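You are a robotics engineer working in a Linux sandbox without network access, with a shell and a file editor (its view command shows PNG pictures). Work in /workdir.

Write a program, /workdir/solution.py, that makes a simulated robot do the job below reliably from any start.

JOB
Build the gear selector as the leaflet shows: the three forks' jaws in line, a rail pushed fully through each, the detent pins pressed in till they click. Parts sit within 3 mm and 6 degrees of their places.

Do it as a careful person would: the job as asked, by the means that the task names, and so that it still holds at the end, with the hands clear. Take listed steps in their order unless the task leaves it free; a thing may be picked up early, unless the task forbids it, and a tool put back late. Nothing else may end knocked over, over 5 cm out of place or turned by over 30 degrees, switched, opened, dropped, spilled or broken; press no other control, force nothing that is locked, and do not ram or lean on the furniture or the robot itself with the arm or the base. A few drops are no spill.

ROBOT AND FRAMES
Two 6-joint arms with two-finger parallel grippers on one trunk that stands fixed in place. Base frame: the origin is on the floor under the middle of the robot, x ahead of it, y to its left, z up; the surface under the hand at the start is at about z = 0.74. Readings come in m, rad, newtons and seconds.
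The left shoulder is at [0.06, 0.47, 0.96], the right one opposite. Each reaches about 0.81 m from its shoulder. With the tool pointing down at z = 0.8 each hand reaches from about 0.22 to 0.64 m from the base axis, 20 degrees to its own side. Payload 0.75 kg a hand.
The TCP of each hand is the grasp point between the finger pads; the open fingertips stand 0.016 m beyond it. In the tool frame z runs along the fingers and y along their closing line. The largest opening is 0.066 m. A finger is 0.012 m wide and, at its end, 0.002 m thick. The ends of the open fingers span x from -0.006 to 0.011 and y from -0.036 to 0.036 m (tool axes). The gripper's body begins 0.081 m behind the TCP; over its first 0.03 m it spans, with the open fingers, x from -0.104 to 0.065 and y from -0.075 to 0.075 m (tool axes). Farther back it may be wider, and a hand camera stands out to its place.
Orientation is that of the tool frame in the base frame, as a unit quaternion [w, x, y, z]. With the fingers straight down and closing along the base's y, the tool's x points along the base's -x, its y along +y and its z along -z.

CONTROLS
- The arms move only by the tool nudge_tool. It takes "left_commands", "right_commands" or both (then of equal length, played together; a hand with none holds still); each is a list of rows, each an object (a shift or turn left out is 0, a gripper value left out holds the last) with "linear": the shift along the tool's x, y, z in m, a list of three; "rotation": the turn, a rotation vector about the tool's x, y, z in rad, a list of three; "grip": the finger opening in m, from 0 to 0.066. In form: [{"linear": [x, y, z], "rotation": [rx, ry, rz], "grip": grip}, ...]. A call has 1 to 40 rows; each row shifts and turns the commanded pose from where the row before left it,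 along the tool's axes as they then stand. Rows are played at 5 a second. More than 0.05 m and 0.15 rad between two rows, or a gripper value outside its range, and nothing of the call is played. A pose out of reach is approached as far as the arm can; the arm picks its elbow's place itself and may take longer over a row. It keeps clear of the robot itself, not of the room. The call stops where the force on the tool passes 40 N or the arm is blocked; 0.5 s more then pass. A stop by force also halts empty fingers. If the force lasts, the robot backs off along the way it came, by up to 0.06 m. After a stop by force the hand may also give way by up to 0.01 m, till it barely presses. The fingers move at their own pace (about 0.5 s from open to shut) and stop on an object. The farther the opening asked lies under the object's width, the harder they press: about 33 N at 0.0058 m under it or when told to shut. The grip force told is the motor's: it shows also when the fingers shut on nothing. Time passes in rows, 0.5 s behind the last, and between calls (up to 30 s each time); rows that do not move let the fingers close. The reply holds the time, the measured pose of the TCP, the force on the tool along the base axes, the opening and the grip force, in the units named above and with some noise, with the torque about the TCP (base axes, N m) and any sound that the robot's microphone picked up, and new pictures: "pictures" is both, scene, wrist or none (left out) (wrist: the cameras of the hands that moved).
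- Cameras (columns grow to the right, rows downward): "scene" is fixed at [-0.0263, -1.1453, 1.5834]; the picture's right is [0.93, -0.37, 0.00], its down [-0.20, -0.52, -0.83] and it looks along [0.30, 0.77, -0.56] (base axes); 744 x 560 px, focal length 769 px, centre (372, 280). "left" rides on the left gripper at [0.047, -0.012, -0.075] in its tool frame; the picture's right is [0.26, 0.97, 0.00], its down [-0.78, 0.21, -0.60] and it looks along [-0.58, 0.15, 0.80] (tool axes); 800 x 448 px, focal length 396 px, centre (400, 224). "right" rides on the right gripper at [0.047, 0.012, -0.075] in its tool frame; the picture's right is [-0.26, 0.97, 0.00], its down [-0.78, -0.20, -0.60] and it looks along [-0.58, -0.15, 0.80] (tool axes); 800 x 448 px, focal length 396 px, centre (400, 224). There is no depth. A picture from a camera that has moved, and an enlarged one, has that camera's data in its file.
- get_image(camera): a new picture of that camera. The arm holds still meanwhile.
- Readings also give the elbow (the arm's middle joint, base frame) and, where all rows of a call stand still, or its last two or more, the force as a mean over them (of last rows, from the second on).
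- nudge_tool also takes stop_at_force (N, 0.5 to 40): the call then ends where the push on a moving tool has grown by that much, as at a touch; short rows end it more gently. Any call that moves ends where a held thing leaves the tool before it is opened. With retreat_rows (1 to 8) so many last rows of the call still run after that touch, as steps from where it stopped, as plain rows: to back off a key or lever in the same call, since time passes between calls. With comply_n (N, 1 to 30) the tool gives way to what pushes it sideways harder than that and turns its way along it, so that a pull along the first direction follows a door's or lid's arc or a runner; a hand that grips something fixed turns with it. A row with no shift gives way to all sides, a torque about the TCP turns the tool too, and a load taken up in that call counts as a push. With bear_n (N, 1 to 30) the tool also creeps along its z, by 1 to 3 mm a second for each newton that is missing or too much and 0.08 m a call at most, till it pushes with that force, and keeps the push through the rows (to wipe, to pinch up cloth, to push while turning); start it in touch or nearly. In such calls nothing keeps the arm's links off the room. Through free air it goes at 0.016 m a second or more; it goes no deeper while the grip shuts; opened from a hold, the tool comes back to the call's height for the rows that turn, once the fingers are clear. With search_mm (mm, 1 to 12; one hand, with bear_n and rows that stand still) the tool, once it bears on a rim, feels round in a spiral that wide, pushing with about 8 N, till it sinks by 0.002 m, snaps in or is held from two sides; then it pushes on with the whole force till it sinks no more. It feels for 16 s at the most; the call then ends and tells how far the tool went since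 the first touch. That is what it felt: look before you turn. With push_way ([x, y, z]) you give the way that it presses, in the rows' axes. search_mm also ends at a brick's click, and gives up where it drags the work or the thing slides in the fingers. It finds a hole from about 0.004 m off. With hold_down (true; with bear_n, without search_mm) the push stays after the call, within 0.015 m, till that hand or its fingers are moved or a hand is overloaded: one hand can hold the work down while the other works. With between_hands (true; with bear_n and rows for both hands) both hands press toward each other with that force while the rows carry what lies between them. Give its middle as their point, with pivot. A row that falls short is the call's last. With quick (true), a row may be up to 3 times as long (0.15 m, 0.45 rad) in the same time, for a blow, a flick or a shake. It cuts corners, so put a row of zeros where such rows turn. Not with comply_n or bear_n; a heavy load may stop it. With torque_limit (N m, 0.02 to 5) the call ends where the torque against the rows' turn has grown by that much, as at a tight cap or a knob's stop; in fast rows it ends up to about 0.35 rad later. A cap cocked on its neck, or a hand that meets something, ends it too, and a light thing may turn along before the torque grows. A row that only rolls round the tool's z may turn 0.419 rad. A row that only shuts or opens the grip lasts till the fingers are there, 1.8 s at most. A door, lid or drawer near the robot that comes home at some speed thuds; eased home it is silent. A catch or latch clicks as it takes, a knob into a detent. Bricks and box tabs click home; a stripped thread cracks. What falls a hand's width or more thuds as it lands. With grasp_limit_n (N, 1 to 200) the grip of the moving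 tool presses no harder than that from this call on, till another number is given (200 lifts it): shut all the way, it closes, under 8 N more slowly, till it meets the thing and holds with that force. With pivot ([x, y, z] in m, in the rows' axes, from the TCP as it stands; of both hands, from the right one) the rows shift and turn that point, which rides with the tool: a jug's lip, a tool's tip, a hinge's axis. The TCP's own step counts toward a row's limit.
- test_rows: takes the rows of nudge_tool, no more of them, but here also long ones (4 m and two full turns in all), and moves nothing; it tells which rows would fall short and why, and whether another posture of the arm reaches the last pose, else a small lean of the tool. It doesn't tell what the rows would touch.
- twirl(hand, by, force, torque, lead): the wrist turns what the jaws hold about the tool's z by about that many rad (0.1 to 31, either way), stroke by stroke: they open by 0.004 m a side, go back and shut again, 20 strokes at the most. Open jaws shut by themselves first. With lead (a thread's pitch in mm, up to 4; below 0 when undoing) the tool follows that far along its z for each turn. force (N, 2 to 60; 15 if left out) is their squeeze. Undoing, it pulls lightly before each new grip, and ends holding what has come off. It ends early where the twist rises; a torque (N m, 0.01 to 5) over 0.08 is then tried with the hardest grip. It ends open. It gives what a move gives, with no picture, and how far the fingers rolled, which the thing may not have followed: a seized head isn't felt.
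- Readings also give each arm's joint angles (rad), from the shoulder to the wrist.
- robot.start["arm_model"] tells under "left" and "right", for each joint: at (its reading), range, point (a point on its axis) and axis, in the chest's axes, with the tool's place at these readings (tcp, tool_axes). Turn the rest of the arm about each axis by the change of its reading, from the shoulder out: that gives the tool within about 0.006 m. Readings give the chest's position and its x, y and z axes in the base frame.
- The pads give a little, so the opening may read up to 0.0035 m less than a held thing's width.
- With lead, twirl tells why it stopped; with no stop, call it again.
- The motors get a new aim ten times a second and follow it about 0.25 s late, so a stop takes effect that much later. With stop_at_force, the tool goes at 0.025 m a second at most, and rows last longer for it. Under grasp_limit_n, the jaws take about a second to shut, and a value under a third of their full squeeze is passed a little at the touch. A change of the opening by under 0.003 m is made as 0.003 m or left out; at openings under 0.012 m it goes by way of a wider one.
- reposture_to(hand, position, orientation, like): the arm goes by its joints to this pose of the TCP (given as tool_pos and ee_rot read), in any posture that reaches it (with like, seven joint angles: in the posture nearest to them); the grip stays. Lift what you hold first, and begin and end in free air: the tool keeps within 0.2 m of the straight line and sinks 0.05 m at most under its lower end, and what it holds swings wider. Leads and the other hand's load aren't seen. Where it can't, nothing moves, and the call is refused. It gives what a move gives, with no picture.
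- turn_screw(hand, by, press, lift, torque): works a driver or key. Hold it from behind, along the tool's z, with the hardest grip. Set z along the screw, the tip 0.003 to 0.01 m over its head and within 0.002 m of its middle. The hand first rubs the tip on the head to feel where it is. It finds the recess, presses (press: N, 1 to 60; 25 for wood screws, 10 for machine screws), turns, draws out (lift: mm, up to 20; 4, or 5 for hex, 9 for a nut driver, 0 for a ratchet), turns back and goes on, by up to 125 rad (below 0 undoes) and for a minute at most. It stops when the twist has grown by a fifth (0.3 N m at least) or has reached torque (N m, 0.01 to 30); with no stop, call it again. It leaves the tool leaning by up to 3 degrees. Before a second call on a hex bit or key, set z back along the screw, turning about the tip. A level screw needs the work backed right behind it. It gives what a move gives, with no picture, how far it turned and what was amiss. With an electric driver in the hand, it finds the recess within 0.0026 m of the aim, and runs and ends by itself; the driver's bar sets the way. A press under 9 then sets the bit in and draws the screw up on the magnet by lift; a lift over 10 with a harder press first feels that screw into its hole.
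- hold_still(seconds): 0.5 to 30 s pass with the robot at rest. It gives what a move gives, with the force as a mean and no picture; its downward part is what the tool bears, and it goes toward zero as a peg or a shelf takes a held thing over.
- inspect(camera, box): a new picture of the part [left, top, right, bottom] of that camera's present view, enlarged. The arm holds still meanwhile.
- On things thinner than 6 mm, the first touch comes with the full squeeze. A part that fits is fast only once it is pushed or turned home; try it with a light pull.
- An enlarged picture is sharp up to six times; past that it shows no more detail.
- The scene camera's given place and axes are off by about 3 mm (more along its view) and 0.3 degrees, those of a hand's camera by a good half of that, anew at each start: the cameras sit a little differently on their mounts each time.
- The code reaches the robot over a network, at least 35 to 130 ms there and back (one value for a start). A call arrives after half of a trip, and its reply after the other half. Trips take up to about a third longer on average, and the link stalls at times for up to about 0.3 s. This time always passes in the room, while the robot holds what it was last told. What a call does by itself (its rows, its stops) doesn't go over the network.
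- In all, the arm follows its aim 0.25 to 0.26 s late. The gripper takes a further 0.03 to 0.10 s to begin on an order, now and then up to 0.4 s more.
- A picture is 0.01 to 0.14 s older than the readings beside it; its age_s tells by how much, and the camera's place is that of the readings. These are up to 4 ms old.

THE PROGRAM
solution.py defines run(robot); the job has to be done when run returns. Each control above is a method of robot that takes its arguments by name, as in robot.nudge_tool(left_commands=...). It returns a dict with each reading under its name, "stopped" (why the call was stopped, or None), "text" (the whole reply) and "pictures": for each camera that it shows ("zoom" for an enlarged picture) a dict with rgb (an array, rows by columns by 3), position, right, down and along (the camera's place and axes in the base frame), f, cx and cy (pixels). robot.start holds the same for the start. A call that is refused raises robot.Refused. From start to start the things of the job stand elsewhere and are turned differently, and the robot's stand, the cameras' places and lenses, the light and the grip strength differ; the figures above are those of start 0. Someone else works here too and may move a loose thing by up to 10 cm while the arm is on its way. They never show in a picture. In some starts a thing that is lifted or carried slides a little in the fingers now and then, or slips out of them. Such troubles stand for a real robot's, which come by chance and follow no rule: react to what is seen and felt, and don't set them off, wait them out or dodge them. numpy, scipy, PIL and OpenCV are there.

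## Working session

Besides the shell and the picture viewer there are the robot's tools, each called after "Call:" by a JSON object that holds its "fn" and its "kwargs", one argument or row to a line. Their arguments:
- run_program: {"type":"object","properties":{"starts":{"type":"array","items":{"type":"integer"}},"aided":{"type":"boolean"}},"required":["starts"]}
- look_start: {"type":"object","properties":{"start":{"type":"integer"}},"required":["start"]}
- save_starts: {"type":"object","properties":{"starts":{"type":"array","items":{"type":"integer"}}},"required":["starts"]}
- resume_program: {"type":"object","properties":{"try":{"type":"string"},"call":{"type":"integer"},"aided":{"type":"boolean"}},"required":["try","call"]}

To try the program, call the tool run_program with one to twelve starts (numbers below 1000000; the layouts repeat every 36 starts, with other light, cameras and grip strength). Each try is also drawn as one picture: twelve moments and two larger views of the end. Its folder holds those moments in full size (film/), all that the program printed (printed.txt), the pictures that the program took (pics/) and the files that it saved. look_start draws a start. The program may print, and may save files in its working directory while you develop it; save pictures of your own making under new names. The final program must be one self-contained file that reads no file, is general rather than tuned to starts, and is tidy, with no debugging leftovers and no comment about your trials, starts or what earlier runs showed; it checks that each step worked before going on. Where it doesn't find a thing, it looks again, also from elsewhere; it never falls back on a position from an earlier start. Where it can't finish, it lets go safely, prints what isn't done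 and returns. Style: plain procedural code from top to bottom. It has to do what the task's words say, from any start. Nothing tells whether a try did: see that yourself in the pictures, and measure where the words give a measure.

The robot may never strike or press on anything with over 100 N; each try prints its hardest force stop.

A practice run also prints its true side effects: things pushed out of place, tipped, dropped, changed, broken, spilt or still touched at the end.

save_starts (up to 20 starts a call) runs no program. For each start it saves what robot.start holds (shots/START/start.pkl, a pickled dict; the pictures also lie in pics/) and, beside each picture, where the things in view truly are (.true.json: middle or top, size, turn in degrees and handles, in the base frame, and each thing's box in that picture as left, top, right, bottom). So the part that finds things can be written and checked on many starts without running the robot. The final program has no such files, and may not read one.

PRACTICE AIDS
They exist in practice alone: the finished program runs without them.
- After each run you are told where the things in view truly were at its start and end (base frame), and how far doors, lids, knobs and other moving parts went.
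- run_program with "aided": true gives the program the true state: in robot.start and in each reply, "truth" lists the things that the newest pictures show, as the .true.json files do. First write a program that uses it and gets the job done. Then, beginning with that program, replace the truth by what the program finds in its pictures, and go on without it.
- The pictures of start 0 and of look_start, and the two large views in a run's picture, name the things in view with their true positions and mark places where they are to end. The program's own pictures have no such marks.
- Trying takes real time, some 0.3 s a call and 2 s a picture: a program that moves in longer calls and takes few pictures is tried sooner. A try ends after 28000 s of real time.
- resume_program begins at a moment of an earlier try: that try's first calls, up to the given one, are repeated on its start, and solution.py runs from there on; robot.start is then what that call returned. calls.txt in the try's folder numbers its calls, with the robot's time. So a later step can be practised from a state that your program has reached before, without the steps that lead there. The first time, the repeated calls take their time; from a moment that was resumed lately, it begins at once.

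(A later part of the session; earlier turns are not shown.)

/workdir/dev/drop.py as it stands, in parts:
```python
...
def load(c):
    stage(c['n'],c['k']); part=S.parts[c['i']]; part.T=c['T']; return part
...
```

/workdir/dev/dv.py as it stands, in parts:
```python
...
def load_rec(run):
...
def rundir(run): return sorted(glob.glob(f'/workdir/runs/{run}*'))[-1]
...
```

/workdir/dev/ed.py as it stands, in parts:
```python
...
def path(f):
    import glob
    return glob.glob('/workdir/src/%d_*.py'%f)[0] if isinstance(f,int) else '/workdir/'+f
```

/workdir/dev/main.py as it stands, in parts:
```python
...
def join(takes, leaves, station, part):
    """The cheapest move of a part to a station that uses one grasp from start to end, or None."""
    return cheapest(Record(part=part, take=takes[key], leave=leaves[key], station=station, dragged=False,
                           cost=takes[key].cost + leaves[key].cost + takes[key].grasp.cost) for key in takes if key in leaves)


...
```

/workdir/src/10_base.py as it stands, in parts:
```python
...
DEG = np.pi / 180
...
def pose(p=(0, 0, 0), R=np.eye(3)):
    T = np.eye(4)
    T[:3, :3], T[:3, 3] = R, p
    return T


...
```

Call:
{"fn": "run_program", "kwargs": {
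  "starts": [508,510,511,512,513]
}}

```text
start 508: the program ran to its end; ended at 2647 s after 1599 calls; force stops 0; side effects: none; picture: runs/048_start508/film.png
truly, at the start (base frame, m): cranked fork middle [0.505, 0.176, 0.799], turned 0.0 degrees; straight fork middle [0.422, 0.275, 0.795], turned -45.0 degrees; cranked fork middle [0.565, 0.176, 0.799], turned 0.0 degrees; shift rail middle [0.538, -0.146, 0.749], turned -95.0 degrees; shift rail middle [0.404, -0.327, 0.747], turned -113.0 degrees; shift rail middle [0.604, -0.049, 0.747], turned -82.0 degrees; detent pin middle [0.305, 0.135, 0.749], turned 137.0 degrees; detent pin middle [0.652, 0.19, 0.749], turned -91.0 degrees; detent pin middle [0.277, 0.236, 0.749], turned -44.0 degrees
truly, at the end (base frame, m): cranked fork middle [0.412, -0.037, 0.815], turned -90.0 degrees; straight fork middle [0.42, -0.08, 0.815], turned 90.0 degrees; cranked fork middle [0.428, -0.121, 0.815], turned 90.0 degrees; shift rail middle [0.42, -0.073, 0.78], turned -90.0 degrees; shift rail middle [0.458, -0.073, 0.78], turned -90.0 degrees; shift rail middle [0.382, -0.073, 0.78], turned -90.0 degrees; detent pin middle [0.458, 0.01, 0.798], turned 98.0 degrees; detent pin middle [0.382, 0.01, 0.799], turned -147.0 degrees; detent pin middle [0.42, 0.01, 0.799], turned 100.0 degrees
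Trouble: the fingers didn't close well on the rail
Trouble: the rail isn't where it was
Trouble: the right arm was stopped: stopped in row 18 (right hand): the held thing left the tool; the commanded pose is now the measured one
Trouble: the rail has slipped out of the fingers
The gear selector is built; clicks heard from the three pins: 3.

start 510: the program ran to its end; ended at 2368 s after 1425 calls; force stops 0; side effects: none; picture: runs/048_start510/film.png
truly, at the start (base frame, m): cranked fork middle [0.505, 0.225, 0.799], turned 0.0 degrees; straight fork middle [0.71, 0.215, 0.795], turned 162.0 degrees; cranked fork middle [0.565, 0.225, 0.799], turned 0.0 degrees; shift rail middle [0.508, -0.281, 0.762], turned -90.0 degrees; shift rail middle [0.55, -0.281, 0.762], turned -90.0 degrees; shift rail middle [0.402, -0.292, 0.747], turned 116.0 degrees; detent pin middle [0.282, 0.236, 0.749], turned 143.0 degrees; detent pin middle [0.424, 0.311, 0.749], turned -65.0 degrees; detent pin middle [0.316, -0.083, 0.748], turned 171.0 degrees
truly, at the end (base frame, m): cranked fork middle [0.412, 0.012, 0.815], turned -90.0 degrees; straight fork middle [0.42, -0.03, 0.815], turned 90.0 degrees; cranked fork middle [0.428, -0.072, 0.815], turned 90.0 degrees; shift rail middle [0.42, -0.023, 0.78], turned -90.0 degrees; shift rail middle [0.382, -0.023, 0.78], turned -90.0 degrees; shift rail middle [0.458, -0.023, 0.78], turned -90.0 degrees; detent pin middle [0.42, 0.06, 0.798], turned 84.0 degrees; detent pin middle [0.458, 0.06, 0.798], turned 84.0 degrees; detent pin middle [0.382, 0.06, 0.799], turned -17.0 degrees
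The gear selector is built; clicks heard from the three pins: 3.

start 511: the program ran to its end; ended at 2655 s after 1506 calls; force stops 0; side effects: none; picture: runs/048_start511/film.png
truly, at the start (base frame, m): cranked fork middle [0.505, 0.175, 0.799], turned 0.0 degrees; straight fork middle [0.274, -0.042, 0.795], turned 179.0 degrees; cranked fork middle [0.565, 0.175, 0.799], turned 0.0 degrees; shift rail middle [0.456, -0.293, 0.747], turned 72.0 degrees; shift rail middle [0.55, -0.331, 0.762], turned -90.0 degrees; shift rail middle [0.592, -0.331, 0.762], turned -90.0 degrees; detent pin middle [0.6, 0.058, 0.749], turned -175.0 degrees; detent pin middle [0.385, 0.272, 0.749], turned 105.0 degrees; detent pin middle [0.559, 0.269, 0.749], turned 118.0 degrees
truly, at the end (base frame, m): cranked fork middle [0.413, -0.038, 0.815], turned -90.0 degrees; straight fork middle [0.42, -0.08, 0.815], turned -90.0 degrees; cranked fork middle [0.427, -0.122, 0.815], turned 90.0 degrees; shift rail middle [0.382, -0.073, 0.78], turned -90.0 degrees; shift rail middle [0.458, -0.073, 0.78], turned -90.0 degrees; shift rail middle [0.42, -0.073, 0.78], turned -90.0 degrees; detent pin middle [0.382, 0.01, 0.798], turned -137.0 degrees; detent pin middle [0.458, 0.01, 0.799], turned 106.0 degrees; detent pin middle [0.42, 0.01, 0.798], turned 79.0 degrees
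The gear selector is built; clicks heard from the three pins: 3.

start 512: the program ran to its end; ended at 2432 s after 1479 calls; force stops 0; side effects: none; picture: runs/048_start512/film.png
truly, at the start (base frame, m): cranked fork middle [0.505, 0.125, 0.799], turned 0.0 degrees; straight fork middle [0.527, 0.007, 0.795], turned 107.0 degrees; cranked fork middle [0.565, 0.125, 0.799], turned 0.0 degrees; shift rail middle [0.508, -0.381, 0.762], turned -90.0 degrees; shift rail middle [0.55, -0.381, 0.762], turned -90.0 degrees; shift rail middle [0.385, -0.309, 0.754], turned -70.0 degrees; detent pin middle [0.548, -0.182, 0.749], turned -37.0 degrees; detent pin middle [0.423, 0.133, 0.753], turned 95.0 degrees; detent pin middle [0.422, 0.187, 0.749], turned -119.0 degrees
truly, at the end (base frame, m): cranked fork middle [0.413, -0.088, 0.815], turned -90.0 degrees; straight fork middle [0.42, -0.13, 0.815], turned 90.0 degrees; cranked fork middle [0.427, -0.172, 0.815], turned 90.0 degrees; shift rail middle [0.42, -0.123, 0.78], turned -90.0 degrees; shift rail middle [0.382, -0.123, 0.78], turned -90.0 degrees; shift rail middle [0.458, -0.123, 0.78], turned -90.0 degrees; detent pin middle [0.42, -0.04, 0.798], turned -180.0 degrees; detent pin middle [0.382, -0.04, 0.798], turned 78.0 degrees; detent pin middle [0.458, -0.04, 0.799], turned 98.0 degrees
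The gear selector is built; clicks heard from the three pins: 3.

start 513: the program ran to its end; ended at 2720 s after 1599 calls; force stops 1, the hardest at 41 N; side effects: none; picture: runs/048_start513/film.png
truly, at the start (base frame, m): cranked fork middle [0.505, 0.226, 0.799], turned 0.0 degrees; straight fork middle [0.381, 0.382, 0.795], turned -29.0 degrees; cranked fork middle [0.565, 0.226, 0.799], turned 0.0 degrees; shift rail middle [0.508, -0.28, 0.762], turned -90.0 degrees; shift rail middle [0.451, -0.258, 0.747], turned -96.0 degrees; shift rail middle [0.592, -0.28, 0.762], turned -90.0 degrees; detent pin middle [0.666, 0.174, 0.749], turned -166.0 degrees; detent pin middle [0.277, 0.044, 0.749], turned 172.0 degrees; detent pin middle [0.487, 0.123, 0.749], turned -171.0 degrees
truly, at the end (base frame, m): cranked fork middle [0.412, 0.013, 0.815], turned -90.0 degrees; straight fork middle [0.42, -0.029, 0.815], turned 90.0 degrees; cranked fork middle [0.428, -0.072, 0.815], turned 90.0 degrees; shift rail middle [0.42, -0.023, 0.78], turned -90.0 degrees; shift rail middle [0.458, -0.023, 0.78], turned -90.0 degrees; shift rail middle [0.382, -0.023, 0.78], turned -90.0 degrees; detent pin middle [0.42, 0.06, 0.798], turned 80.0 degrees; detent pin middle [0.458, 0.06, 0.798], turned 97.0 degrees; detent pin middle [0.382, 0.06, 0.798], turned -58.0 degrees
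Trouble: the left arm was stopped: stopped in row 2 (left hand): the force on the tool passed its limit at 41 N (the readings are from after the stop); the commanded pose is now the measured one
Trouble: the pin isn't where it was
The gear selector is built; clicks heard from the three pins: 3.
```

```bash
cd /workdir; cmp solution.py dev/final_candidate_2.py && cmp solution.py runs/048_start513/solution.py && echo same; ls runs | tail -3
```

```text
same
048_start511
048_start512
048_start513
```

Call:
{"fn": "run_program", "kwargs": {
  "starts": [514,515,516,517,518]
}}

```text
start 514: the program ran to its end; ended at 2456 s after 1477 calls; force stops 1, the hardest at 40 N; side effects: none; picture: runs/049_start514/film.png
truly, at the start (base frame, m): cranked fork middle [0.455, 0.125, 0.799], turned 0.0 degrees; straight fork middle [0.349, 0.204, 0.769], turned -161.0 degrees; cranked fork middle [0.515, 0.125, 0.799], turned 0.0 degrees; shift rail middle [0.363, -0.358, 0.747], turned 97.0 degrees; shift rail middle [0.416, -0.349, 0.747], turned -87.0 degrees; shift rail middle [0.567, -0.358, 0.747], turned 93.0 degrees; detent pin middle [0.278, 0.197, 0.749], turned -153.0 degrees; detent pin middle [0.468, -0.098, 0.749], turned 154.0 degrees; detent pin middle [0.571, -0.091, 0.749], turned 84.0 degrees
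truly, at the end (base frame, m): cranked fork middle [0.363, -0.088, 0.815], turned -90.0 degrees; straight fork middle [0.37, -0.13, 0.815], turned -90.0 degrees; cranked fork middle [0.377, -0.172, 0.815], turned 90.0 degrees; shift rail middle [0.408, -0.123, 0.78], turned -90.0 degrees; shift rail middle [0.37, -0.123, 0.78], turned -90.0 degrees; shift rail middle [0.332, -0.123, 0.78], turned -90.0 degrees; detent pin middle [0.332, -0.04, 0.798], turned 135.0 degrees; detent pin middle [0.37, -0.04, 0.798], turned 173.0 degrees; detent pin middle [0.408, -0.04, 0.798], turned 150.0 degrees
Trouble: the right arm was stopped: stopped in row 2 (right hand): the force on the tool passed its limit at 40 N (the readings are from after the stop); the commanded pose is now the measured one
The gear selector is built; clicks heard from the three pins: 3.

start 515: the program ran to its end; ended at 2808 s after 1504 calls; force stops 0; side effects: none; picture: runs/049_start515/film.png
truly, at the start (base frame, m): cranked fork middle [0.505, 0.126, 0.799], turned 0.0 degrees; straight fork middle [0.531, -0.102, 0.795], turned -62.0 degrees; cranked fork middle [0.565, 0.126, 0.799], turned 0.0 degrees; shift rail middle [0.388, -0.295, 0.747], turned 133.0 degrees; shift rail middle [0.55, -0.38, 0.762], turned -90.0 degrees; shift rail middle [0.592, -0.38, 0.762], turned -90.0 degrees; detent pin middle [0.631, 0.085, 0.749], turned -94.0 degrees; detent pin middle [0.327, 0.227, 0.749], turned 24.0 degrees; detent pin middle [0.3, 0.136, 0.749], turned 30.0 degrees
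truly, at the end (base frame, m): cranked fork middle [0.412, -0.087, 0.815], turned -90.0 degrees; straight fork middle [0.42, -0.129, 0.815], turned -90.0 degrees; cranked fork middle [0.428, -0.171, 0.815], turned 90.0 degrees; shift rail middle [0.382, -0.123, 0.78], turned -90.0 degrees; shift rail middle [0.458, -0.123, 0.78], turned -90.0 degrees; shift rail middle [0.42, -0.123, 0.78], turned -90.0 degrees; detent pin middle [0.382, -0.04, 0.798], turned 178.0 degrees; detent pin middle [0.458, -0.04, 0.799], turned 87.0 degrees; detent pin middle [0.42, -0.04, 0.798], turned 153.0 degrees
The gear selector is built; clicks heard from the three pins: 3.

start 516: the program ran to its end; ended at 2451 s after 1464 calls; force stops 0; side effects: none; picture: runs/049_start516/film.png
truly, at the start (base frame, m): cranked fork middle [0.505, 0.275, 0.799], turned 0.0 degrees; straight fork middle [0.538, 0.072, 0.795], turned 40.0 degrees; cranked fork middle [0.565, 0.275, 0.799], turned 0.0 degrees; shift rail middle [0.32, -0.093, 0.747], turned -79.0 degrees; shift rail middle [0.55, -0.231, 0.762], turned -90.0 degrees; shift rail middle [0.592, -0.231, 0.762], turned -90.0 degrees; detent pin middle [0.435, 0.39, 0.749], turned -165.0 degrees; detent pin middle [0.323, 0.154, 0.749], turned -120.0 degrees; detent pin middle [0.409, 0.186, 0.749], turned 122.0 degrees; leaflet middle [0.735, 0.132, 0.873], turned -98.0 degrees
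truly, at the end (base frame, m): cranked fork middle [0.413, 0.062, 0.815], turned -90.0 degrees; straight fork middle [0.42, 0.02, 0.815], turned -90.0 degrees; cranked fork middle [0.428, -0.022, 0.815], turned 90.0 degrees; shift rail middle [0.458, 0.027, 0.78], turned -90.0 degrees; shift rail middle [0.42, 0.027, 0.78], turned -90.0 degrees; shift rail middle [0.382, 0.027, 0.78], turned -90.0 degrees; detent pin middle [0.458, 0.11, 0.799], turned 74.0 degrees; detent pin middle [0.42, 0.11, 0.798], turned 122.0 degrees; detent pin middle [0.382, 0.11, 0.798], turned 174.0 degrees
The gear selector is built; clicks heard from the three pins: 3.

start 517: the program ran to its end; ended at 2240 s after 1420 calls; force stops 0; side effects: none; picture: runs/049_start517/film.png
truly, at the start (base frame, m): cranked fork middle [0.455, 0.075, 0.799], turned 0.0 degrees; straight fork middle [0.355, 0.103, 0.795], turned -90.0 degrees; cranked fork middle [0.515, 0.075, 0.799], turned 0.0 degrees; shift rail middle [0.458, -0.431, 0.762], turned -90.0 degrees; shift rail middle [0.41, -0.423, 0.747], turned -89.0 degrees; shift rail middle [0.529, -0.236, 0.747], turned 104.0 degrees; detent pin middle [0.378, 0.239, 0.749], turned 38.0 degrees; detent pin middle [0.36, 0.193, 0.749], turned 29.0 degrees; detent pin middle [0.401, 0.006, 0.749], turned -72.0 degrees; leaflet middle [0.743, -0.158, 0.873], turned -80.0 degrees
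truly, at the end (base frame, m): cranked fork middle [0.362, -0.138, 0.815], turned -90.0 degrees; straight fork middle [0.37, -0.18, 0.815], turned -90.0 degrees; cranked fork middle [0.378, -0.222, 0.815], turned 90.0 degrees; shift rail middle [0.332, -0.173, 0.78], turned -90.0 degrees; shift rail middle [0.37, -0.173, 0.78], turned -90.0 degrees; shift rail middle [0.408, -0.173, 0.78], turned -90.0 degrees; detent pin middle [0.408, -0.09, 0.798], turned 150.0 degrees; detent pin middle [0.37, -0.09, 0.798], turned 23.0 degrees; detent pin middle [0.332, -0.09, 0.798], turned 23.0 degrees
Trouble: the pin isn't where it was
The gear selector is built; clicks heard from the three pins: 3.

start 518: the program ran to its end; ended at 2729 s after 1593 calls; force stops 0; side effects: none; picture: runs/049_start518/film.png
truly, at the start (base frame, m): cranked fork middle [0.505, 0.075, 0.799], turned 0.0 degrees; straight fork middle [0.56, -0.175, 0.795], turned 10.0 degrees; cranked fork middle [0.565, 0.075, 0.799], turned 0.0 degrees; shift rail middle [0.43, -0.276, 0.758], turned -1.0 degrees; shift rail middle [0.44, -0.368, 0.75], turned -34.0 degrees; shift rail middle [0.592, -0.431, 0.762], turned -90.0 degrees; detent pin middle [0.61, 0.16, 0.749], turned 149.0 degrees; detent pin middle [0.553, -0.013, 0.749], turned -36.0 degrees; detent pin middle [0.327, -0.217, 0.749], turned -24.0 degrees; leaflet middle [0.75, -0.191, 0.873], turned -89.0 degrees
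truly, at the end (base frame, m): cranked fork middle [0.413, -0.138, 0.815], turned -90.0 degrees; straight fork middle [0.42, -0.18, 0.815], turned 90.0 degrees; cranked fork middle [0.427, -0.222, 0.815], turned 90.0 degrees; shift rail middle [0.382, -0.173, 0.78], turned -90.0 degrees; shift rail middle [0.458, -0.173, 0.78], turned -90.0 degrees; shift rail middle [0.42, -0.173, 0.78], turned -90.0 degrees; detent pin middle [0.42, -0.09, 0.798], turned 70.0 degrees; detent pin middle [0.382, -0.09, 0.799], turned 84.0 degrees; detent pin middle [0.458, -0.09, 0.798], turned 158.0 degrees
Trouble: the fingers didn't close well on the pin
Trouble: the pin isn't where it was
The gear selector is built; clicks heard from the three pins: 3.
```

Call:
{"fn": "run_program", "kwargs": {
  "starts": [519,520,521,522,523]
}}

```text
start 519: the program ran to its end; ended at 3228 s after 1832 calls; force stops 0; side effects: none; picture: runs/050_start519/film.png
truly, at the start (base frame, m): cranked fork middle [0.505, 0.275, 0.799], turned 0.0 degrees; straight fork middle [0.544, 0.383, 0.795], turned -3.0 degrees; cranked fork middle [0.565, 0.275, 0.799], turned 0.0 degrees; shift rail middle [0.413, -0.171, 0.747], turned -157.0 degrees; shift rail middle [0.55, -0.231, 0.762], turned -90.0 degrees; shift rail middle [0.579, 0.057, 0.747], turned 75.0 degrees; detent pin middle [0.423, 0.198, 0.749], turned 166.0 degrees; detent pin middle [0.395, 0.347, 0.749], turned -90.0 degrees; detent pin middle [0.331, 0.384, 0.749], turned -103.0 degrees; leaflet middle [0.781, 0.006, 0.873], turned -86.0 degrees
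truly, at the end (base frame, m): cranked fork middle [0.412, 0.062, 0.815], turned -90.0 degrees; straight fork middle [0.42, 0.02, 0.815], turned 90.0 degrees; cranked fork middle [0.427, -0.022, 0.815], turned 90.0 degrees; shift rail middle [0.458, 0.027, 0.78], turned -90.0 degrees; shift rail middle [0.42, 0.027, 0.78], turned -90.0 degrees; shift rail middle [0.382, 0.027, 0.78], turned -90.0 degrees; detent pin middle [0.382, 0.11, 0.799], turned -151.0 degrees; detent pin middle [0.42, 0.11, 0.798], turned 91.0 degrees; detent pin middle [0.458, 0.11, 0.798], turned 77.0 degrees
Trouble: the left arm was stopped: stopped in row 6 (left hand): the held thing left the tool; the commanded pose is now the measured one
Trouble: the cranked fork has slipped out of the fingers
Trouble: something is in the way to the rail
Trouble: the rail isn't where it was
Trouble: the right arm was stopped: stopped in row 7 (right hand): the held thing left the tool; the commanded pose is now the measured one
Trouble: the rail has slipped out of the fingers
Trouble: the rail isn't where it was
The gear selector is built; clicks heard from the three pins: 3.

start 520: the program ran to its end; ended at 4001 s after 2328 calls; force stops 1, the hardest at 40 N; side effects: none; picture: runs/050_start520/film.png
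truly, at the start (base frame, m): cranked fork middle [0.505, 0.125, 0.799], turned 0.0 degrees; straight fork middle [0.454, 0.253, 0.795], turned -4.0 degrees; cranked fork middle [0.565, 0.125, 0.799], turned 0.0 degrees; shift rail middle [0.366, -0.246, 0.756], turned 135.0 degrees; shift rail middle [0.591, -0.249, 0.757], turned 91.0 degrees; shift rail middle [0.68, -0.438, 0.747], turned -156.0 degrees; detent pin middle [0.585, 0.204, 0.749], turned -69.0 degrees; detent pin middle [0.297, 0.056, 0.749], turned -137.0 degrees; detent pin middle [0.564, -0.101, 0.749], turned 92.0 degrees
truly, at the end (base frame, m): cranked fork middle [0.428, -0.172, 0.815], turned 90.0 degrees; straight fork middle [0.42, -0.13, 0.815], turned -90.0 degrees; cranked fork middle [0.412, -0.088, 0.815], turned -90.0 degrees; shift rail middle [0.382, -0.123, 0.78], turned -90.0 degrees; shift rail middle [0.42, -0.124, 0.78], turned -90.0 degrees; shift rail middle [0.458, -0.123, 0.78], turned -90.0 degrees; detent pin middle [0.382, -0.04, 0.798], turned 163.0 degrees; detent pin middle [0.458, -0.04, 0.798], turned 149.0 degrees; detent pin middle [0.42, -0.04, 0.798], turned 157.0 degrees
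Trouble: row 1 steps farther than a row can; nothing moved
Trouble: row 1 steps farther than a row can; nothing moved
Trouble: the straight fork isn't where it was
Trouble: the cranked fork isn't where it was
Trouble: the straight fork has slid too far in the fingers
Trouble: the right arm was stopped: stopped in row 9 (right hand): the held thing left the tool; the commanded pose is now the measured one
Trouble: the straight fork has slipped out of the fingers
Trouble: the right arm was stopped: stopped in row 7 (right hand): the held thing left the tool; the commanded pose is now the measured one
Trouble: the cranked fork has slipped out of the fingers
Trouble: no way to bring a cranked fork to its place
Trouble: the left arm was stopped: stopped in row 7 (left hand): the force on the tool passed its limit at 40 N (the readings are from after the stop); the commanded pose is now the measured one
Trouble: the pin isn't where it was
The gear selector is built; clicks heard from the three pins: 3.

start 521: the program ran to its end; ended at 2821 s after 1692 calls; force stops 0; side effects: none; picture: runs/050_start521/film.png
truly, at the start (base frame, m): cranked fork middle [0.555, 0.175, 0.799], turned 0.0 degrees; straight fork middle [0.36, 0.129, 0.795], turned -12.0 degrees; cranked fork middle [0.615, 0.175, 0.799], turned 0.0 degrees; shift rail middle [0.558, -0.331, 0.762], turned -90.0 degrees; shift rail middle [0.499, -0.364, 0.747], turned 89.0 degrees; shift rail middle [0.642, -0.331, 0.762], turned -90.0 degrees; detent pin middle [0.557, 0.076, 0.749], turned -107.0 degrees; detent pin middle [0.364, -0.155, 0.749], turned 113.0 degrees; detent pin middle [0.576, -0.165, 0.749], turned 153.0 degrees
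truly, at the end (base frame, m): cranked fork middle [0.462, -0.038, 0.815], turned -90.0 degrees; straight fork middle [0.47, -0.08, 0.815], turned -90.0 degrees; cranked fork middle [0.477, -0.122, 0.815], turned 90.0 degrees; shift rail middle [0.47, -0.073, 0.78], turned -90.0 degrees; shift rail middle [0.508, -0.073, 0.78], turned -90.0 degrees; shift rail middle [0.432, -0.073, 0.78], turned -90.0 degrees; detent pin middle [0.508, 0.01, 0.798], turned 116.0 degrees; detent pin middle [0.47, 0.01, 0.799], turned 170.0 degrees; detent pin middle [0.432, 0.01, 0.799], turned -163.0 degrees
Trouble: the left arm was stopped: stopped in row 7 (left hand): the held thing left the tool; the commanded pose is now the measured one
Trouble: the pin has slipped out of the fingers
The gear selector is built; clicks heard from the three pins: 3.

start 522: the program ran to its end; ended at 2431 s after 1555 calls; force stops 0; side effects: none; picture: runs/050_start522/film.png
truly, at the start (base frame, m): cranked fork middle [0.455, 0.126, 0.799], turned 0.0 degrees; straight fork middle [0.49, -0.015, 0.795], turned -108.0 degrees; cranked fork middle [0.515, 0.126, 0.799], turned 0.0 degrees; shift rail middle [0.375, -0.432, 0.747], turned 141.0 degrees; shift rail middle [0.5, -0.38, 0.762], turned -90.0 degrees; shift rail middle [0.514, -0.152, 0.747], turned 123.0 degrees; detent pin middle [0.498, 0.032, 0.749], turned -107.0 degrees; detent pin middle [0.569, -0.021, 0.749], turned -25.0 degrees; detent pin middle [0.28, -0.088, 0.749], turned -1.0 degrees; leaflet middle [0.709, -0.049, 0.873], turned -92.0 degrees
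truly, at the end (base frame, m): cranked fork middle [0.363, -0.087, 0.815], turned -90.0 degrees; straight fork middle [0.37, -0.129, 0.815], turned -90.0 degrees; cranked fork middle [0.377, -0.172, 0.815], turned 90.0 degrees; shift rail middle [0.408, -0.123, 0.78], turned -90.0 degrees; shift rail middle [0.37, -0.123, 0.78], turned -90.0 degrees; shift rail middle [0.332, -0.123, 0.78], turned -90.0 degrees; detent pin middle [0.37, -0.04, 0.798], turned 89.0 degrees; detent pin middle [0.408, -0.04, 0.798], turned 85.0 degrees; detent pin middle [0.332, -0.04, 0.798], turned -153.0 degrees
The gear selector is built; clicks heard from the three pins: 3.

start 523: the program ran to its end; ended at 2791 s after 1708 calls; force stops 0; side effects: none; picture: runs/050_start523/film.png
truly, at the start (base frame, m): cranked fork middle [0.505, 0.125, 0.799], turned 0.0 degrees; straight fork middle [0.486, 0.297, 0.795], turned -95.0 degrees; cranked fork middle [0.565, 0.125, 0.799], turned 0.0 degrees; shift rail middle [0.439, -0.373, 0.747], turned 116.0 degrees; shift rail middle [0.55, -0.381, 0.762], turned -90.0 degrees; shift rail middle [0.592, -0.381, 0.762], turned -90.0 degrees; detent pin middle [0.415, 0.22, 0.749], turned -15.0 degrees; detent pin middle [0.475, 0.2, 0.749], turned 168.0 degrees; detent pin middle [0.269, 0.056, 0.749], turned -65.0 degrees; leaflet middle [0.723, -0.138, 0.873], turned -93.0 degrees
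truly, at the end (base frame, m): cranked fork middle [0.412, -0.088, 0.815], turned -90.0 degrees; straight fork middle [0.42, -0.13, 0.815], turned 90.0 degrees; cranked fork middle [0.427, -0.172, 0.815], turned 90.0 degrees; shift rail middle [0.458, -0.123, 0.78], turned -90.0 degrees; shift rail middle [0.42, -0.123, 0.78], turned -90.0 degrees; shift rail middle [0.382, -0.123, 0.78], turned -90.0 degrees; detent pin middle [0.458, -0.04, 0.798], turned 110.0 degrees; detent pin middle [0.42, -0.04, 0.799], turned 92.0 degrees; detent pin middle [0.382, -0.04, 0.798], turned 175.0 degrees
Trouble: the left arm was stopped: stopped in row 5 (left hand): the held thing left the tool; the commanded pose is now the measured one
Trouble: the straight fork has slipped out of the fingers
Trouble: no way to bring a rail to its place
The gear selector is built; clicks heard from the three pins: 3.
```

View /workdir/runs/050_start520/film.png

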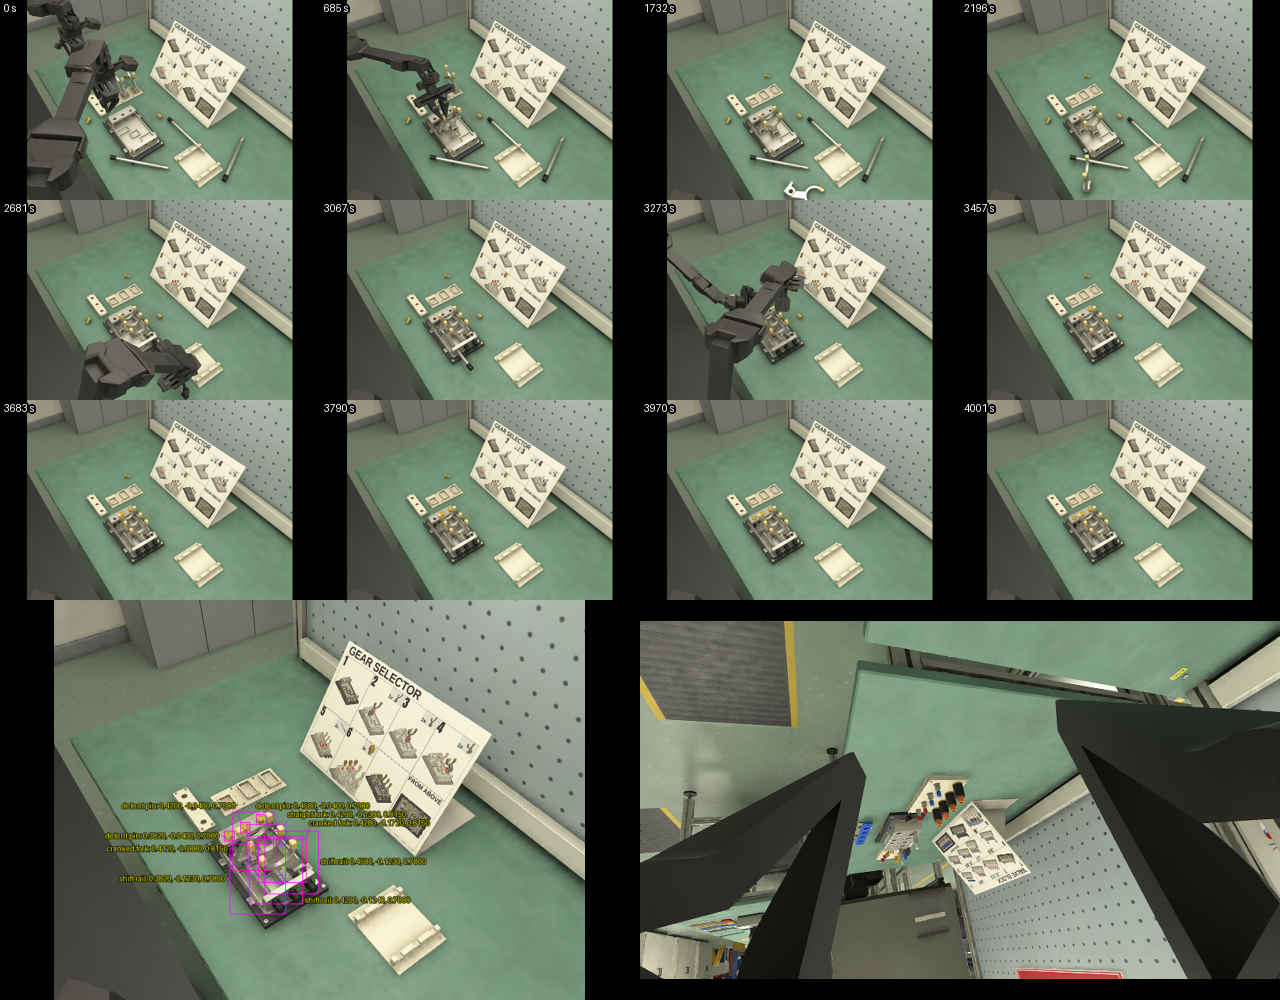

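```bash
cd /workdir; grep -n -v -E '^[0-9]+ [0-9.]+ s [a-z_]+$' runs/050_start520/calls.txt | head; ls runs/050_start520/film; ls runs/050_start520/pics | wc -l; python3 - <<'E'
from itertools import groupby
L=[l.split() for l in open('/workdir/runs/050_start520/calls.txt')]
out=[]
for k,g in groupby(L[150:620],key=lambda r:'N' if r[3]=='nudge_tool' else 'R' if r[3]=='reposture_to' else 'p'):
    g=list(g); out.append('%s@%s:%s%d'%(g[0][0],g[0][1].split('.')[0],k,len(g)))
print(' '.join(out))
for a,b in zip(L,L[1:]):
    if b[3]=='nudge_tool' and float(b[1])-float(a[1])<0.6: print('short',a,b)
E
grep -l 'steps farther' runs/*/printed.txt
```

```text
00_0s.png
01_685s.png
02_1732s.png
03_2196s.png
04_2681s.png
05_3067s.png
06_3273s.png
07_3457s.png
08_3683s.png
09_3790s.png
10_3970s.png
11_4001s.png
1484
151@346:p1 152@353:N1 153@354:p3 156@364:N2 158@367:p3 161@374:N1 162@375:p2 164@380:N1 165@381:p2 167@386:N1 168@387:p2 170@396:N1 171@397:p3 174@405:N1 175@406:p3 178@412:N1 179@414:p2 181@419:N1 182@420:p2 184@424:N1 185@425:p2 187@435:N1 188@436:p3 191@443:N1 192@444:p3 195@451:N1 196@452:p2 198@458:N1 199@459:p2 201@463:N1 202@464:p2 204@473:N1 205@474:p3 208@481:N1 209@482:p3 212@484:N1 213@485:p3 216@492:N1 217@493:p6 223@516:N1 224@517:p3 227@519:N16 243@549:p5 248@558:N1 249@559:p3 252@568:N2 254@576:p3 257@577:N23 280@616:p3 283@625:N1 284@626:p3 287@635:N1 288@636:p6 294@646:N2 296@648:p3 299@650:N14 313@684:p5 318@692:N1 319@693:p3 322@698:N1 323@699:p3 326@700:N39 365@737:p5 370@741:N1 371@742:p3 374@751:N2 376@753:p3 379@757:N10 389@787:R1 390@788:p5 395@798:N2 397@800:p3 400@811:N2 402@814:p3 405@825:N2 407@828:p3 410@832:N18 428@866:p3 431@875:N1 432@876:p3 435@885:N1 436@886:p6 442@894:N1 443@895:p2 445@898:N1 446@899:p2 448@908:N1 449@909:p2 451@918:N1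 452@919:p3 455@928:N2 457@930:p3 460@932:N1 461@933:p3 464@943:N2 466@944:p9 475@954:N1 476@955:p3 479@964:N1 480@965:p6 486@973:N1 487@974:p2 489@977:N1 490@978:p2 492@987:N2 494@990:p2 496@998:N1 497@999:p3 500@1008:N1 501@1009:p3 504@1011:N1 505@1012:p3 508@1021:N1 509@1022:p6 515@1032:N1 516@1033:p3 519@1035:N19 538@1071:p5 543@1080:N1 544@1081:p3 547@1083:N27 574@1125:p3 577@1133:N1 578@1134:p3 581@1138:N1 582@1139:p3 585@1147:N1 586@1148:p6 592@1164:N1 593@1165:p2 595@1166:N13 608@1185:p5 613@1195:N2 615@1202:p3 618@1211:N3
runs/050_start520/printed.txt
```

```bash
cd /workdir; python3 - <<'E'
import glob,os,cv2,numpy as np
d='/workdir/runs/050_start520'
L=[l.split() for l in open(d+'/calls.txt')]
files=sorted((p for p in glob.glob(d+'/pics/*.png') if not os.path.basename(p).startswith('000_')),key=lambda p:int(os.path.basename(p).split('_')[0]))
pc=[int(l[0]) for l in L if l[3] in('get_image','inspect')]
print(len(files),len(pc))
m=dict(zip(pc,files))
print(' '.join('%s:%.1f'%(l[0],float(l[1])-float(a[1])) for a,l in zip(L[324:395],L[325:396])))
sel=[c for c in pc if 313<=c<=432]
print([(c,os.path.basename(m[c])) for c in sel])
sel=[c for c in sel if 'zoom' in m[c]][:16]
ims=[]
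for c in sel:
    im=cv2.resize(cv2.imread(m[c]),(400,260)); cv2.putText(im,str(c),(5,20),0,.7,(0,255,255),2); ims.append(im)
while len(ims)%4: ims.append(ims[0]*0)
cv2.imwrite('/workdir/tmp/a.png',np.vstack([np.hstack(ims[i:i+4]) for i in range(0,len(ims),4)]))
E
```

```text
739 739
326:1.3 327:1.4 328:0.7 329:0.8 330:0.8 331:0.7 332:0.8 333:1.0 334:0.7 335:0.8 336:1.0 337:0.7 338:1.0 339:0.9 340:1.0 341:1.0 342:1.0 343:0.9 344:1.0 345:1.0 346:0.9 347:1.0 348:0.7 349:1.0 350:1.0 351:0.9 352:1.3 353:0.9 354:1.0 355:1.2 356:1.0 357:1.0 358:0.7 359:1.0 360:1.2 361:0.9 362:1.0 363:0.7 364:1.0 365:1.1 366:0.0 367:1.3 368:0.0 369:0.3 370:2.5 371:1.1 372:0.0 373:0.2 374:9.0 375:1.0 376:1.0 377:0.1 378:0.2 379:2.9 380:2.8 381:0.7 382:0.8 383:1.4 384:0.9 385:6.5 386:5.6 387:5.8 388:4.0 389:1.5 390:1.0 391:0.1 392:1.1 393:0.1 394:0.3 395:9.3 396:0.7
[(314, '350_left.png'), (316, '352_scene.png'), (317, '353_zoom.png'), (320, '356_right.png'), (321, '357_zoom.png'), (324, '360_right.png'), (325, '361_zoom.png'), (366, '403_left.png'), (368, '405_scene.png'), (369, '406_zoom.png'), (372, '409_right.png'), (373, '410_zoom.png'), (377, '414_right.png'), (378, '415_zoom.png'), (391, '431_left.png'), (393, '433_scene.png'), (394, '434_zoom.png'), (398, '438_right.png'), (399, '439_zoom.png'), (403, '443_right.png'), (404, '444_zoom.png'), (408, '448_right.png'), (409, '449_zoom.png'), (429, '470_scene.png'), (430, '471_zoom.png')]
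```

View /workdir/tmp/a.png

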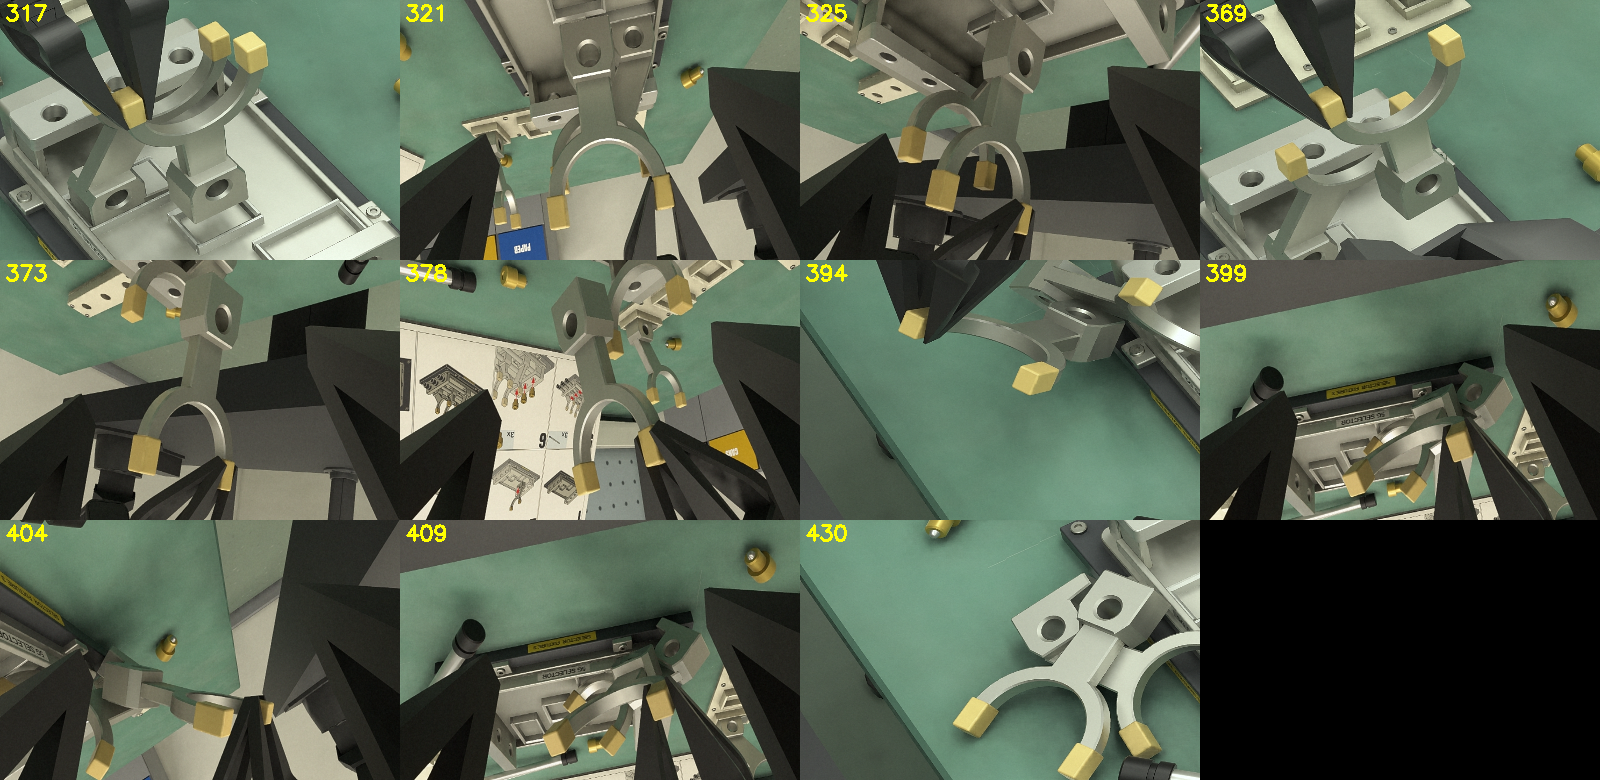

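```bash
cd /workdir; export OMP_NUM_THREADS=1; cat runs/050_start520/pics/350_left.json; echo; python3 - <<'E'
import json,sys,numpy as np
sys.path.insert(0,'/workdir/dev')
from dv import *
d='/workdir/runs/050_start520/pics/'
def cam(f):
    j=json.load(open(d+f)); return pose(np.array(j['position'])*1e3,np.array([j['right'],j['down'],j['along']]).T)
T0=cam('350_left.json')
for f in('403_left.json','431_left.json'):
    T=cam(f); print(f,T[:3,3]-T0[:3,3],Rotation.from_matrix(T[:3,:3]@T0[:3,:3].T).as_rotvec()/DEG)
E
cat src/50_paths.py | sed -n '/^def travel/,/^def park_both/p'; sed -n '/^def solve_joints/,/^def /p;/^def posture_for/,/^def /p' src/10_base.py
```

```text
{"position": [0.3942, -0.1279, 0.9783], "right": [-0.9735, -0.2108, 0.0879], "down": [-0.1962, 0.969, 0.1503], "along": [-0.1169, 0.129, -0.9848], "f": 395.6, "cx": 400.0, "cy": 224.0, "age_s": 0.022}
403_left.json [-2.3 -3.2 60. ] [-2.49 -4.44  2.3 ]
431_left.json [-133.1   67.   -43.8] [  4.75   2.56 -67.03]
def travel(hand, goal, grip=None):
    """Goes to a true posture through free air."""
    arm = S.arm[hand]
    if not arm.synced:
        reposture(hand, arm.reading)
    route = find_route(hand, goal, round(max(arm.opening, grip or 0)))
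    arm.trim = np.eye(4)
    follow(hand, joint_steps(hand, route), grip)
    if abs(posture(hand) - goal).max() > 0.06:
        reposture(hand, goal - S.errors[JOINT_ERRORS[hand]])


def park(hand):
    goal = S.arm[hand].parked + S.errors[JOINT_ERRORS[hand]]
    if joint_distance(posture(hand), goal) > 0.3:
        travel(hand, goal)


def park_both():
def solve_joints(hand, T):
    """The posture for one or many base-frame tool poses; past full stretch the elbow comes out straight."""
    w = T[..., :3, 3] - HAND_LENGTH * T[..., :3, 2] - SHOULDER[hand]
    waist = np.arctan2(w[..., 1], w[..., 0])
    cosine = ((w * w).sum(-1) - UPPER_ARM ** 2 - FOREARM ** 2) / (2 * UPPER_ARM * FOREARM)
    bend = np.arccos(np.clip(cosine, -1, 1))
    lean = (np.arctan2(norm(w[..., :2], axis=-1), w[..., 2])
            - np.arctan2(FOREARM * np.sin(bend), UPPER_ARM + FOREARM * np.cos(bend)))
    M = turn(1, -lean - bend) @ turn(2, -waist) @ T
    return np.stack([waist, lean - ELBOW_BEND, bend + ELBOW_BEND, np.arctan2(M[..., 1, 2], M[..., 0, 2]),
                     np.arccos(np.clip(M[..., 2, 2], -1, 1)), np.arctan2(M[..., 2, 1], -M[..., 2, 0])], -1)


def tool_pose(hand, q=None):
def posture_for(hand, T):
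    return solve_joints(hand, inv(S.base) @ T)


def in_range(hand, q):
```

```bash
cd /workdir; export OMP_NUM_THREADS=1; python3 - <<'E'
import sys,numpy as np,collections
sys.path.insert(0,'/workdir/dev')
from dv import *
for run in('042_start186','042_start199'):
    d=load_rec(run); L=[l.split() for l in open(rundir(run)+'/calls.txt')]
    c=collections.defaultdict(list)
    for i,(n,k,r) in enumerate(d['calls']):
        if n=='nudge_tool' and i:
            rows=k.get('left_commands') or k.get('right_commands')
            if len(rows)<5: c[len(rows)].append(round(float(L[i][1])-float(L[i-1][1]),1))
    for k in sorted(c): print(run,k,sorted(collections.Counter(c[k]).items()))
E
python3 - <<'E'
L=[l.split() for l in open('/workdir/runs/050_start520/calls.txt')]
print(' '.join('%s:%.1f'%(l[0],float(l[1])-float(a[1])) for a,l in zip(L[225:313],L[226:313])))
E
ls runs | grep -E "start(16|52|88|124|160|196)$"
```

```text
042_start186 1 [(0.8, 12), (0.9, 1), (1.0, 1)]
042_start186 2 [(1.0, 414), (1.1, 42), (1.2, 3)]
042_start186 3 [(1.2, 18), (1.3, 5), (1.4, 22), (1.5, 5), (1.6, 1), (7.4, 1), (17.8, 1)]
042_start186 4 [(1.4, 8), (1.5, 10), (1.6, 2), (1.7, 1), (1.9, 2), (2.1, 2), (2.2, 1), (2.3, 2)]
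042_start199 1 [(0.8, 17), (0.9, 2), (1.0, 2), (1.1, 1)]
042_start199 2 [(1.0, 475), (1.1, 89), (1.2, 7)]
042_start199 3 [(1.2, 13), (1.3, 6), (1.4, 27), (1.5, 1), (1.6, 1), (2.7, 2), (4.6, 1), (5.5, 1)]
042_start199 4 [(1.4, 2), (1.5, 6), (1.6, 3), (1.7, 1), (1.8, 1), (2.0, 1), (2.5, 1), (2.7, 1)]
227:1.6 228:1.0 229:0.9 230:1.0 231:1.0 232:0.9 233:1.0 234:1.0 235:0.9 236:1.0 237:1.0 238:0.9 239:1.4 240:2.3 241:8.9 242:5.8 243:1.0 244:0.1 245:1.1 246:0.1 247:0.3 248:7.6 249:1.1 250:0.1 251:0.1 252:9.3 253:6.3 254:1.1 255:0.0 256:0.3 257:1.3 258:0.9 259:1.1 260:0.9 261:1.0 262:1.0 263:0.9 264:1.0 265:1.0 266:0.9 267:1.0 268:1.0 269:1.0 270:0.9 271:1.0 272:0.8 273:0.9 274:1.0 275:0.9 276:1.4 277:3.0 278:8.4 279:7.6 280:1.0 281:0.1 282:0.3 283:8.2 284:1.1 285:0.0 286:0.2 287:8.7 288:1.0 289:0.1 290:0.2 291:0.1 292:0.1 293:0.0 294:10.4 295:0.7 296:1.1 297:0.0 298:0.2 299:1.6 300:1.0 301:1.0 302:0.9 303:1.0 304:1.0 305:0.9 306:1.0 307:0.9 308:1.0 309:1.4 310:2.4 311:11.8 312:8.1 313:1.1
015_start16
019_start16
038_start160
```

```bash
cd /workdir; printf 'def run(robot):\n    print(robot.start["text"])\n' > solution.py
```

```text
(no output)
```

Call:
{"fn": "resume_program", "kwargs": {
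  "try": "050_start520",
  "call": 330
}}

```text
start 520: the program ran to its end; ended at 704 s after 0 calls; force stops 0; side effects: sl fork1 is still touched; sl fork1 does not stay where it was left; picture: runs/051_start520/film.png
truly, at the start (base frame, m): cranked fork middle [0.505, 0.125, 0.799], turned 0.0 degrees; straight fork middle [0.454, 0.253, 0.795], turned -4.0 degrees; cranked fork middle [0.565, 0.125, 0.799], turned 0.0 degrees; shift rail middle [0.366, -0.246, 0.756], turned 135.0 degrees; shift rail middle [0.591, -0.249, 0.757], turned 91.0 degrees; shift rail middle [0.68, -0.438, 0.747], turned -156.0 degrees; detent pin middle [0.585, 0.204, 0.749], turned -69.0 degrees; detent pin middle [0.297, 0.056, 0.749], turned -137.0 degrees; detent pin middle [0.564, -0.101, 0.749], turned 92.0 degrees
truly, at the end (base frame, m): cranked fork middle [0.413, -0.088, 0.815], turned -90.0 degrees; straight fork middle [0.416, -0.125, 0.835], turned -89.0 degrees; cranked fork middle [0.565, 0.125, 0.799], turned 0.0 degrees; shift rail middle [0.366, -0.246, 0.756], turned 135.0 degrees; shift rail middle [0.591, -0.249, 0.757], turned 91.0 degrees; shift rail middle [0.68, -0.438, 0.747], turned -156.0 degrees; detent pin middle [0.585, 0.204, 0.749], turned -69.0 degrees; detent pin middle [0.297, 0.056, 0.749], turned -137.0 degrees; detent pin middle [0.564, -0.101, 0.749], turned 92.0 degrees; leaflet middle [0.785, -0.062, 0.873], turned -89.0 degrees
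t: 704.4
left_tool_pos: [0.3836, -0.1204, 0.88]
left_ee_rot: [-0.136, -0.684, 0.697, -0.17]
left_ft_force: [-5.9, 7.0, -0.3]
left_torque: [0.0, 0.0, 0.02]
left_opening: 0.0103
left_gripper_force: 32.6
left_joint angles: [1.014, 1.143, 0.0, 0.326, 0.197, 1.281, 2.545]
left_elbow: [0.2171, 0.217, 1.03]
left hand out of reach, approached as far as the arm can: row 1 (row 1: the arm is stretched; short by 0.004 m and 0.0 rad)
right_tool_pos: [0.501, -0.216, 0.8853]
right_ee_rot: [-0.223, 0.919, -0.156, -0.285]
right_ft_force: [-12.4, -3.2, 0.5]
right_torque: [0.07, -0.14, -0.12]
right_opening: 0.066
right_gripper_force: 0.1
right_joint angles: [0.283, 0.848, 0.0, 0.995, 0.653, 1.658, -2.587]
right_elbow: [0.3139, -0.396, 1.114]
left joints allow a turn about the tool's z of: [5.585, -0.524]
chest position: [0.0, 0.0, 0.96]
chest axes: [[1.0, 0.0, 0.0], [0.0, 1.0, 0.0], [0.0, 0.0, 1.0]]
```

```bash
cd /workdir; cp dev/final_candidate_2.py solution.py; echo restored; grep -n 'JOINT_LOW\|JOINT_HIGH\|JOINT_SIGN =\|JOINT_INDEX =' src/10_base.py
```

```text
restored
121:JOINT_SIGN = {"left": np.array([-1, 1, 1, -1, 1, -1]), "right": np.ones(6)}
122:JOINT_INDEX = [0, 1, 3, 4, 5, 6]
124:JOINT_LOW = np.array([-2.2, -1.7, 0.40, -3.0, 0.2, -3.0])
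125:JOINT_HIGH = np.array([2.2, 1.24, 2.95, 3.0, 2.15, 3.0])
174:    return ((reading > JOINT_LOW + 0.06) & (reading < JOINT_HIGH - 0.06)).all(-1)
```

```bash
cd /workdir; export OMP_NUM_THREADS=1; cat > dev/t90.py <<'E'
import sys,numpy as np,collections
sys.path.insert(0,'/workdir/dev')
from dv import *
kinds=collections.Counter(); low=[]
for rd in sorted(sum((glob.glob('/workdir/runs/%s_*'%a) for a in sys.argv[1:]),[])):
    d=load_rec(os.path.basename(rd)); mn=9
    for i,(n,k,r) in enumerate(d['calls']):
        if r is not None and not isinstance(r,dict): print(rd[-12:],i,n,'REFUSED',r)
        if not isinstance(r,dict) or 'left_opening' not in r: continue
        mn=min(mn,r['left_joint angles'][3],r['right_joint angles'][3])
        for l in r['text'].split('\n'):
            if 'reach' in l or 'short' in l or 'limit' in l and 'force' not in l:
                h='left' if 'left_commands' in k or k.get('hand')=='left' else 'right'
                print(rd[-12:],i,n,len(k.get(h+'_commands',[])),r[h+'_joint angles'],l[:200])
    low.append(mn)
print(np.sort(low))
E
python3 dev/t90.py 033 034 038 042 2>&1 | cut -c1-300 | tail -60; grep -n 'ELBOW_BEND *[,=]\|UPPER_ARM *[,=]' src/10_base.py | head -4
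```

```text
[0.31 0.41 0.43 0.43 0.44 0.45 0.46 0.46 0.47 0.47 0.47 0.48 0.48 0.48 0.49 0.49 0.49 0.51 0.52 0.52 0.52 0.53 0.53 0.54 0.54 0.54 0.55 0.56 0.56 0.58 0.58 0.58 0.59 0.59 0.6  0.6  0.64 0.65 0.68
 0.69 0.71 0.72 0.73]
123:UPPER_ARM, FOREARM, HAND_LENGTH, ELBOW_BEND = 305.9, 300.1, 199.7, 0.1959
155:    return np.stack([waist, lean - ELBOW_BEND, bend + ELBOW_BEND, np.arctan2(M[..., 1, 2], M[..., 0, 2]),
```

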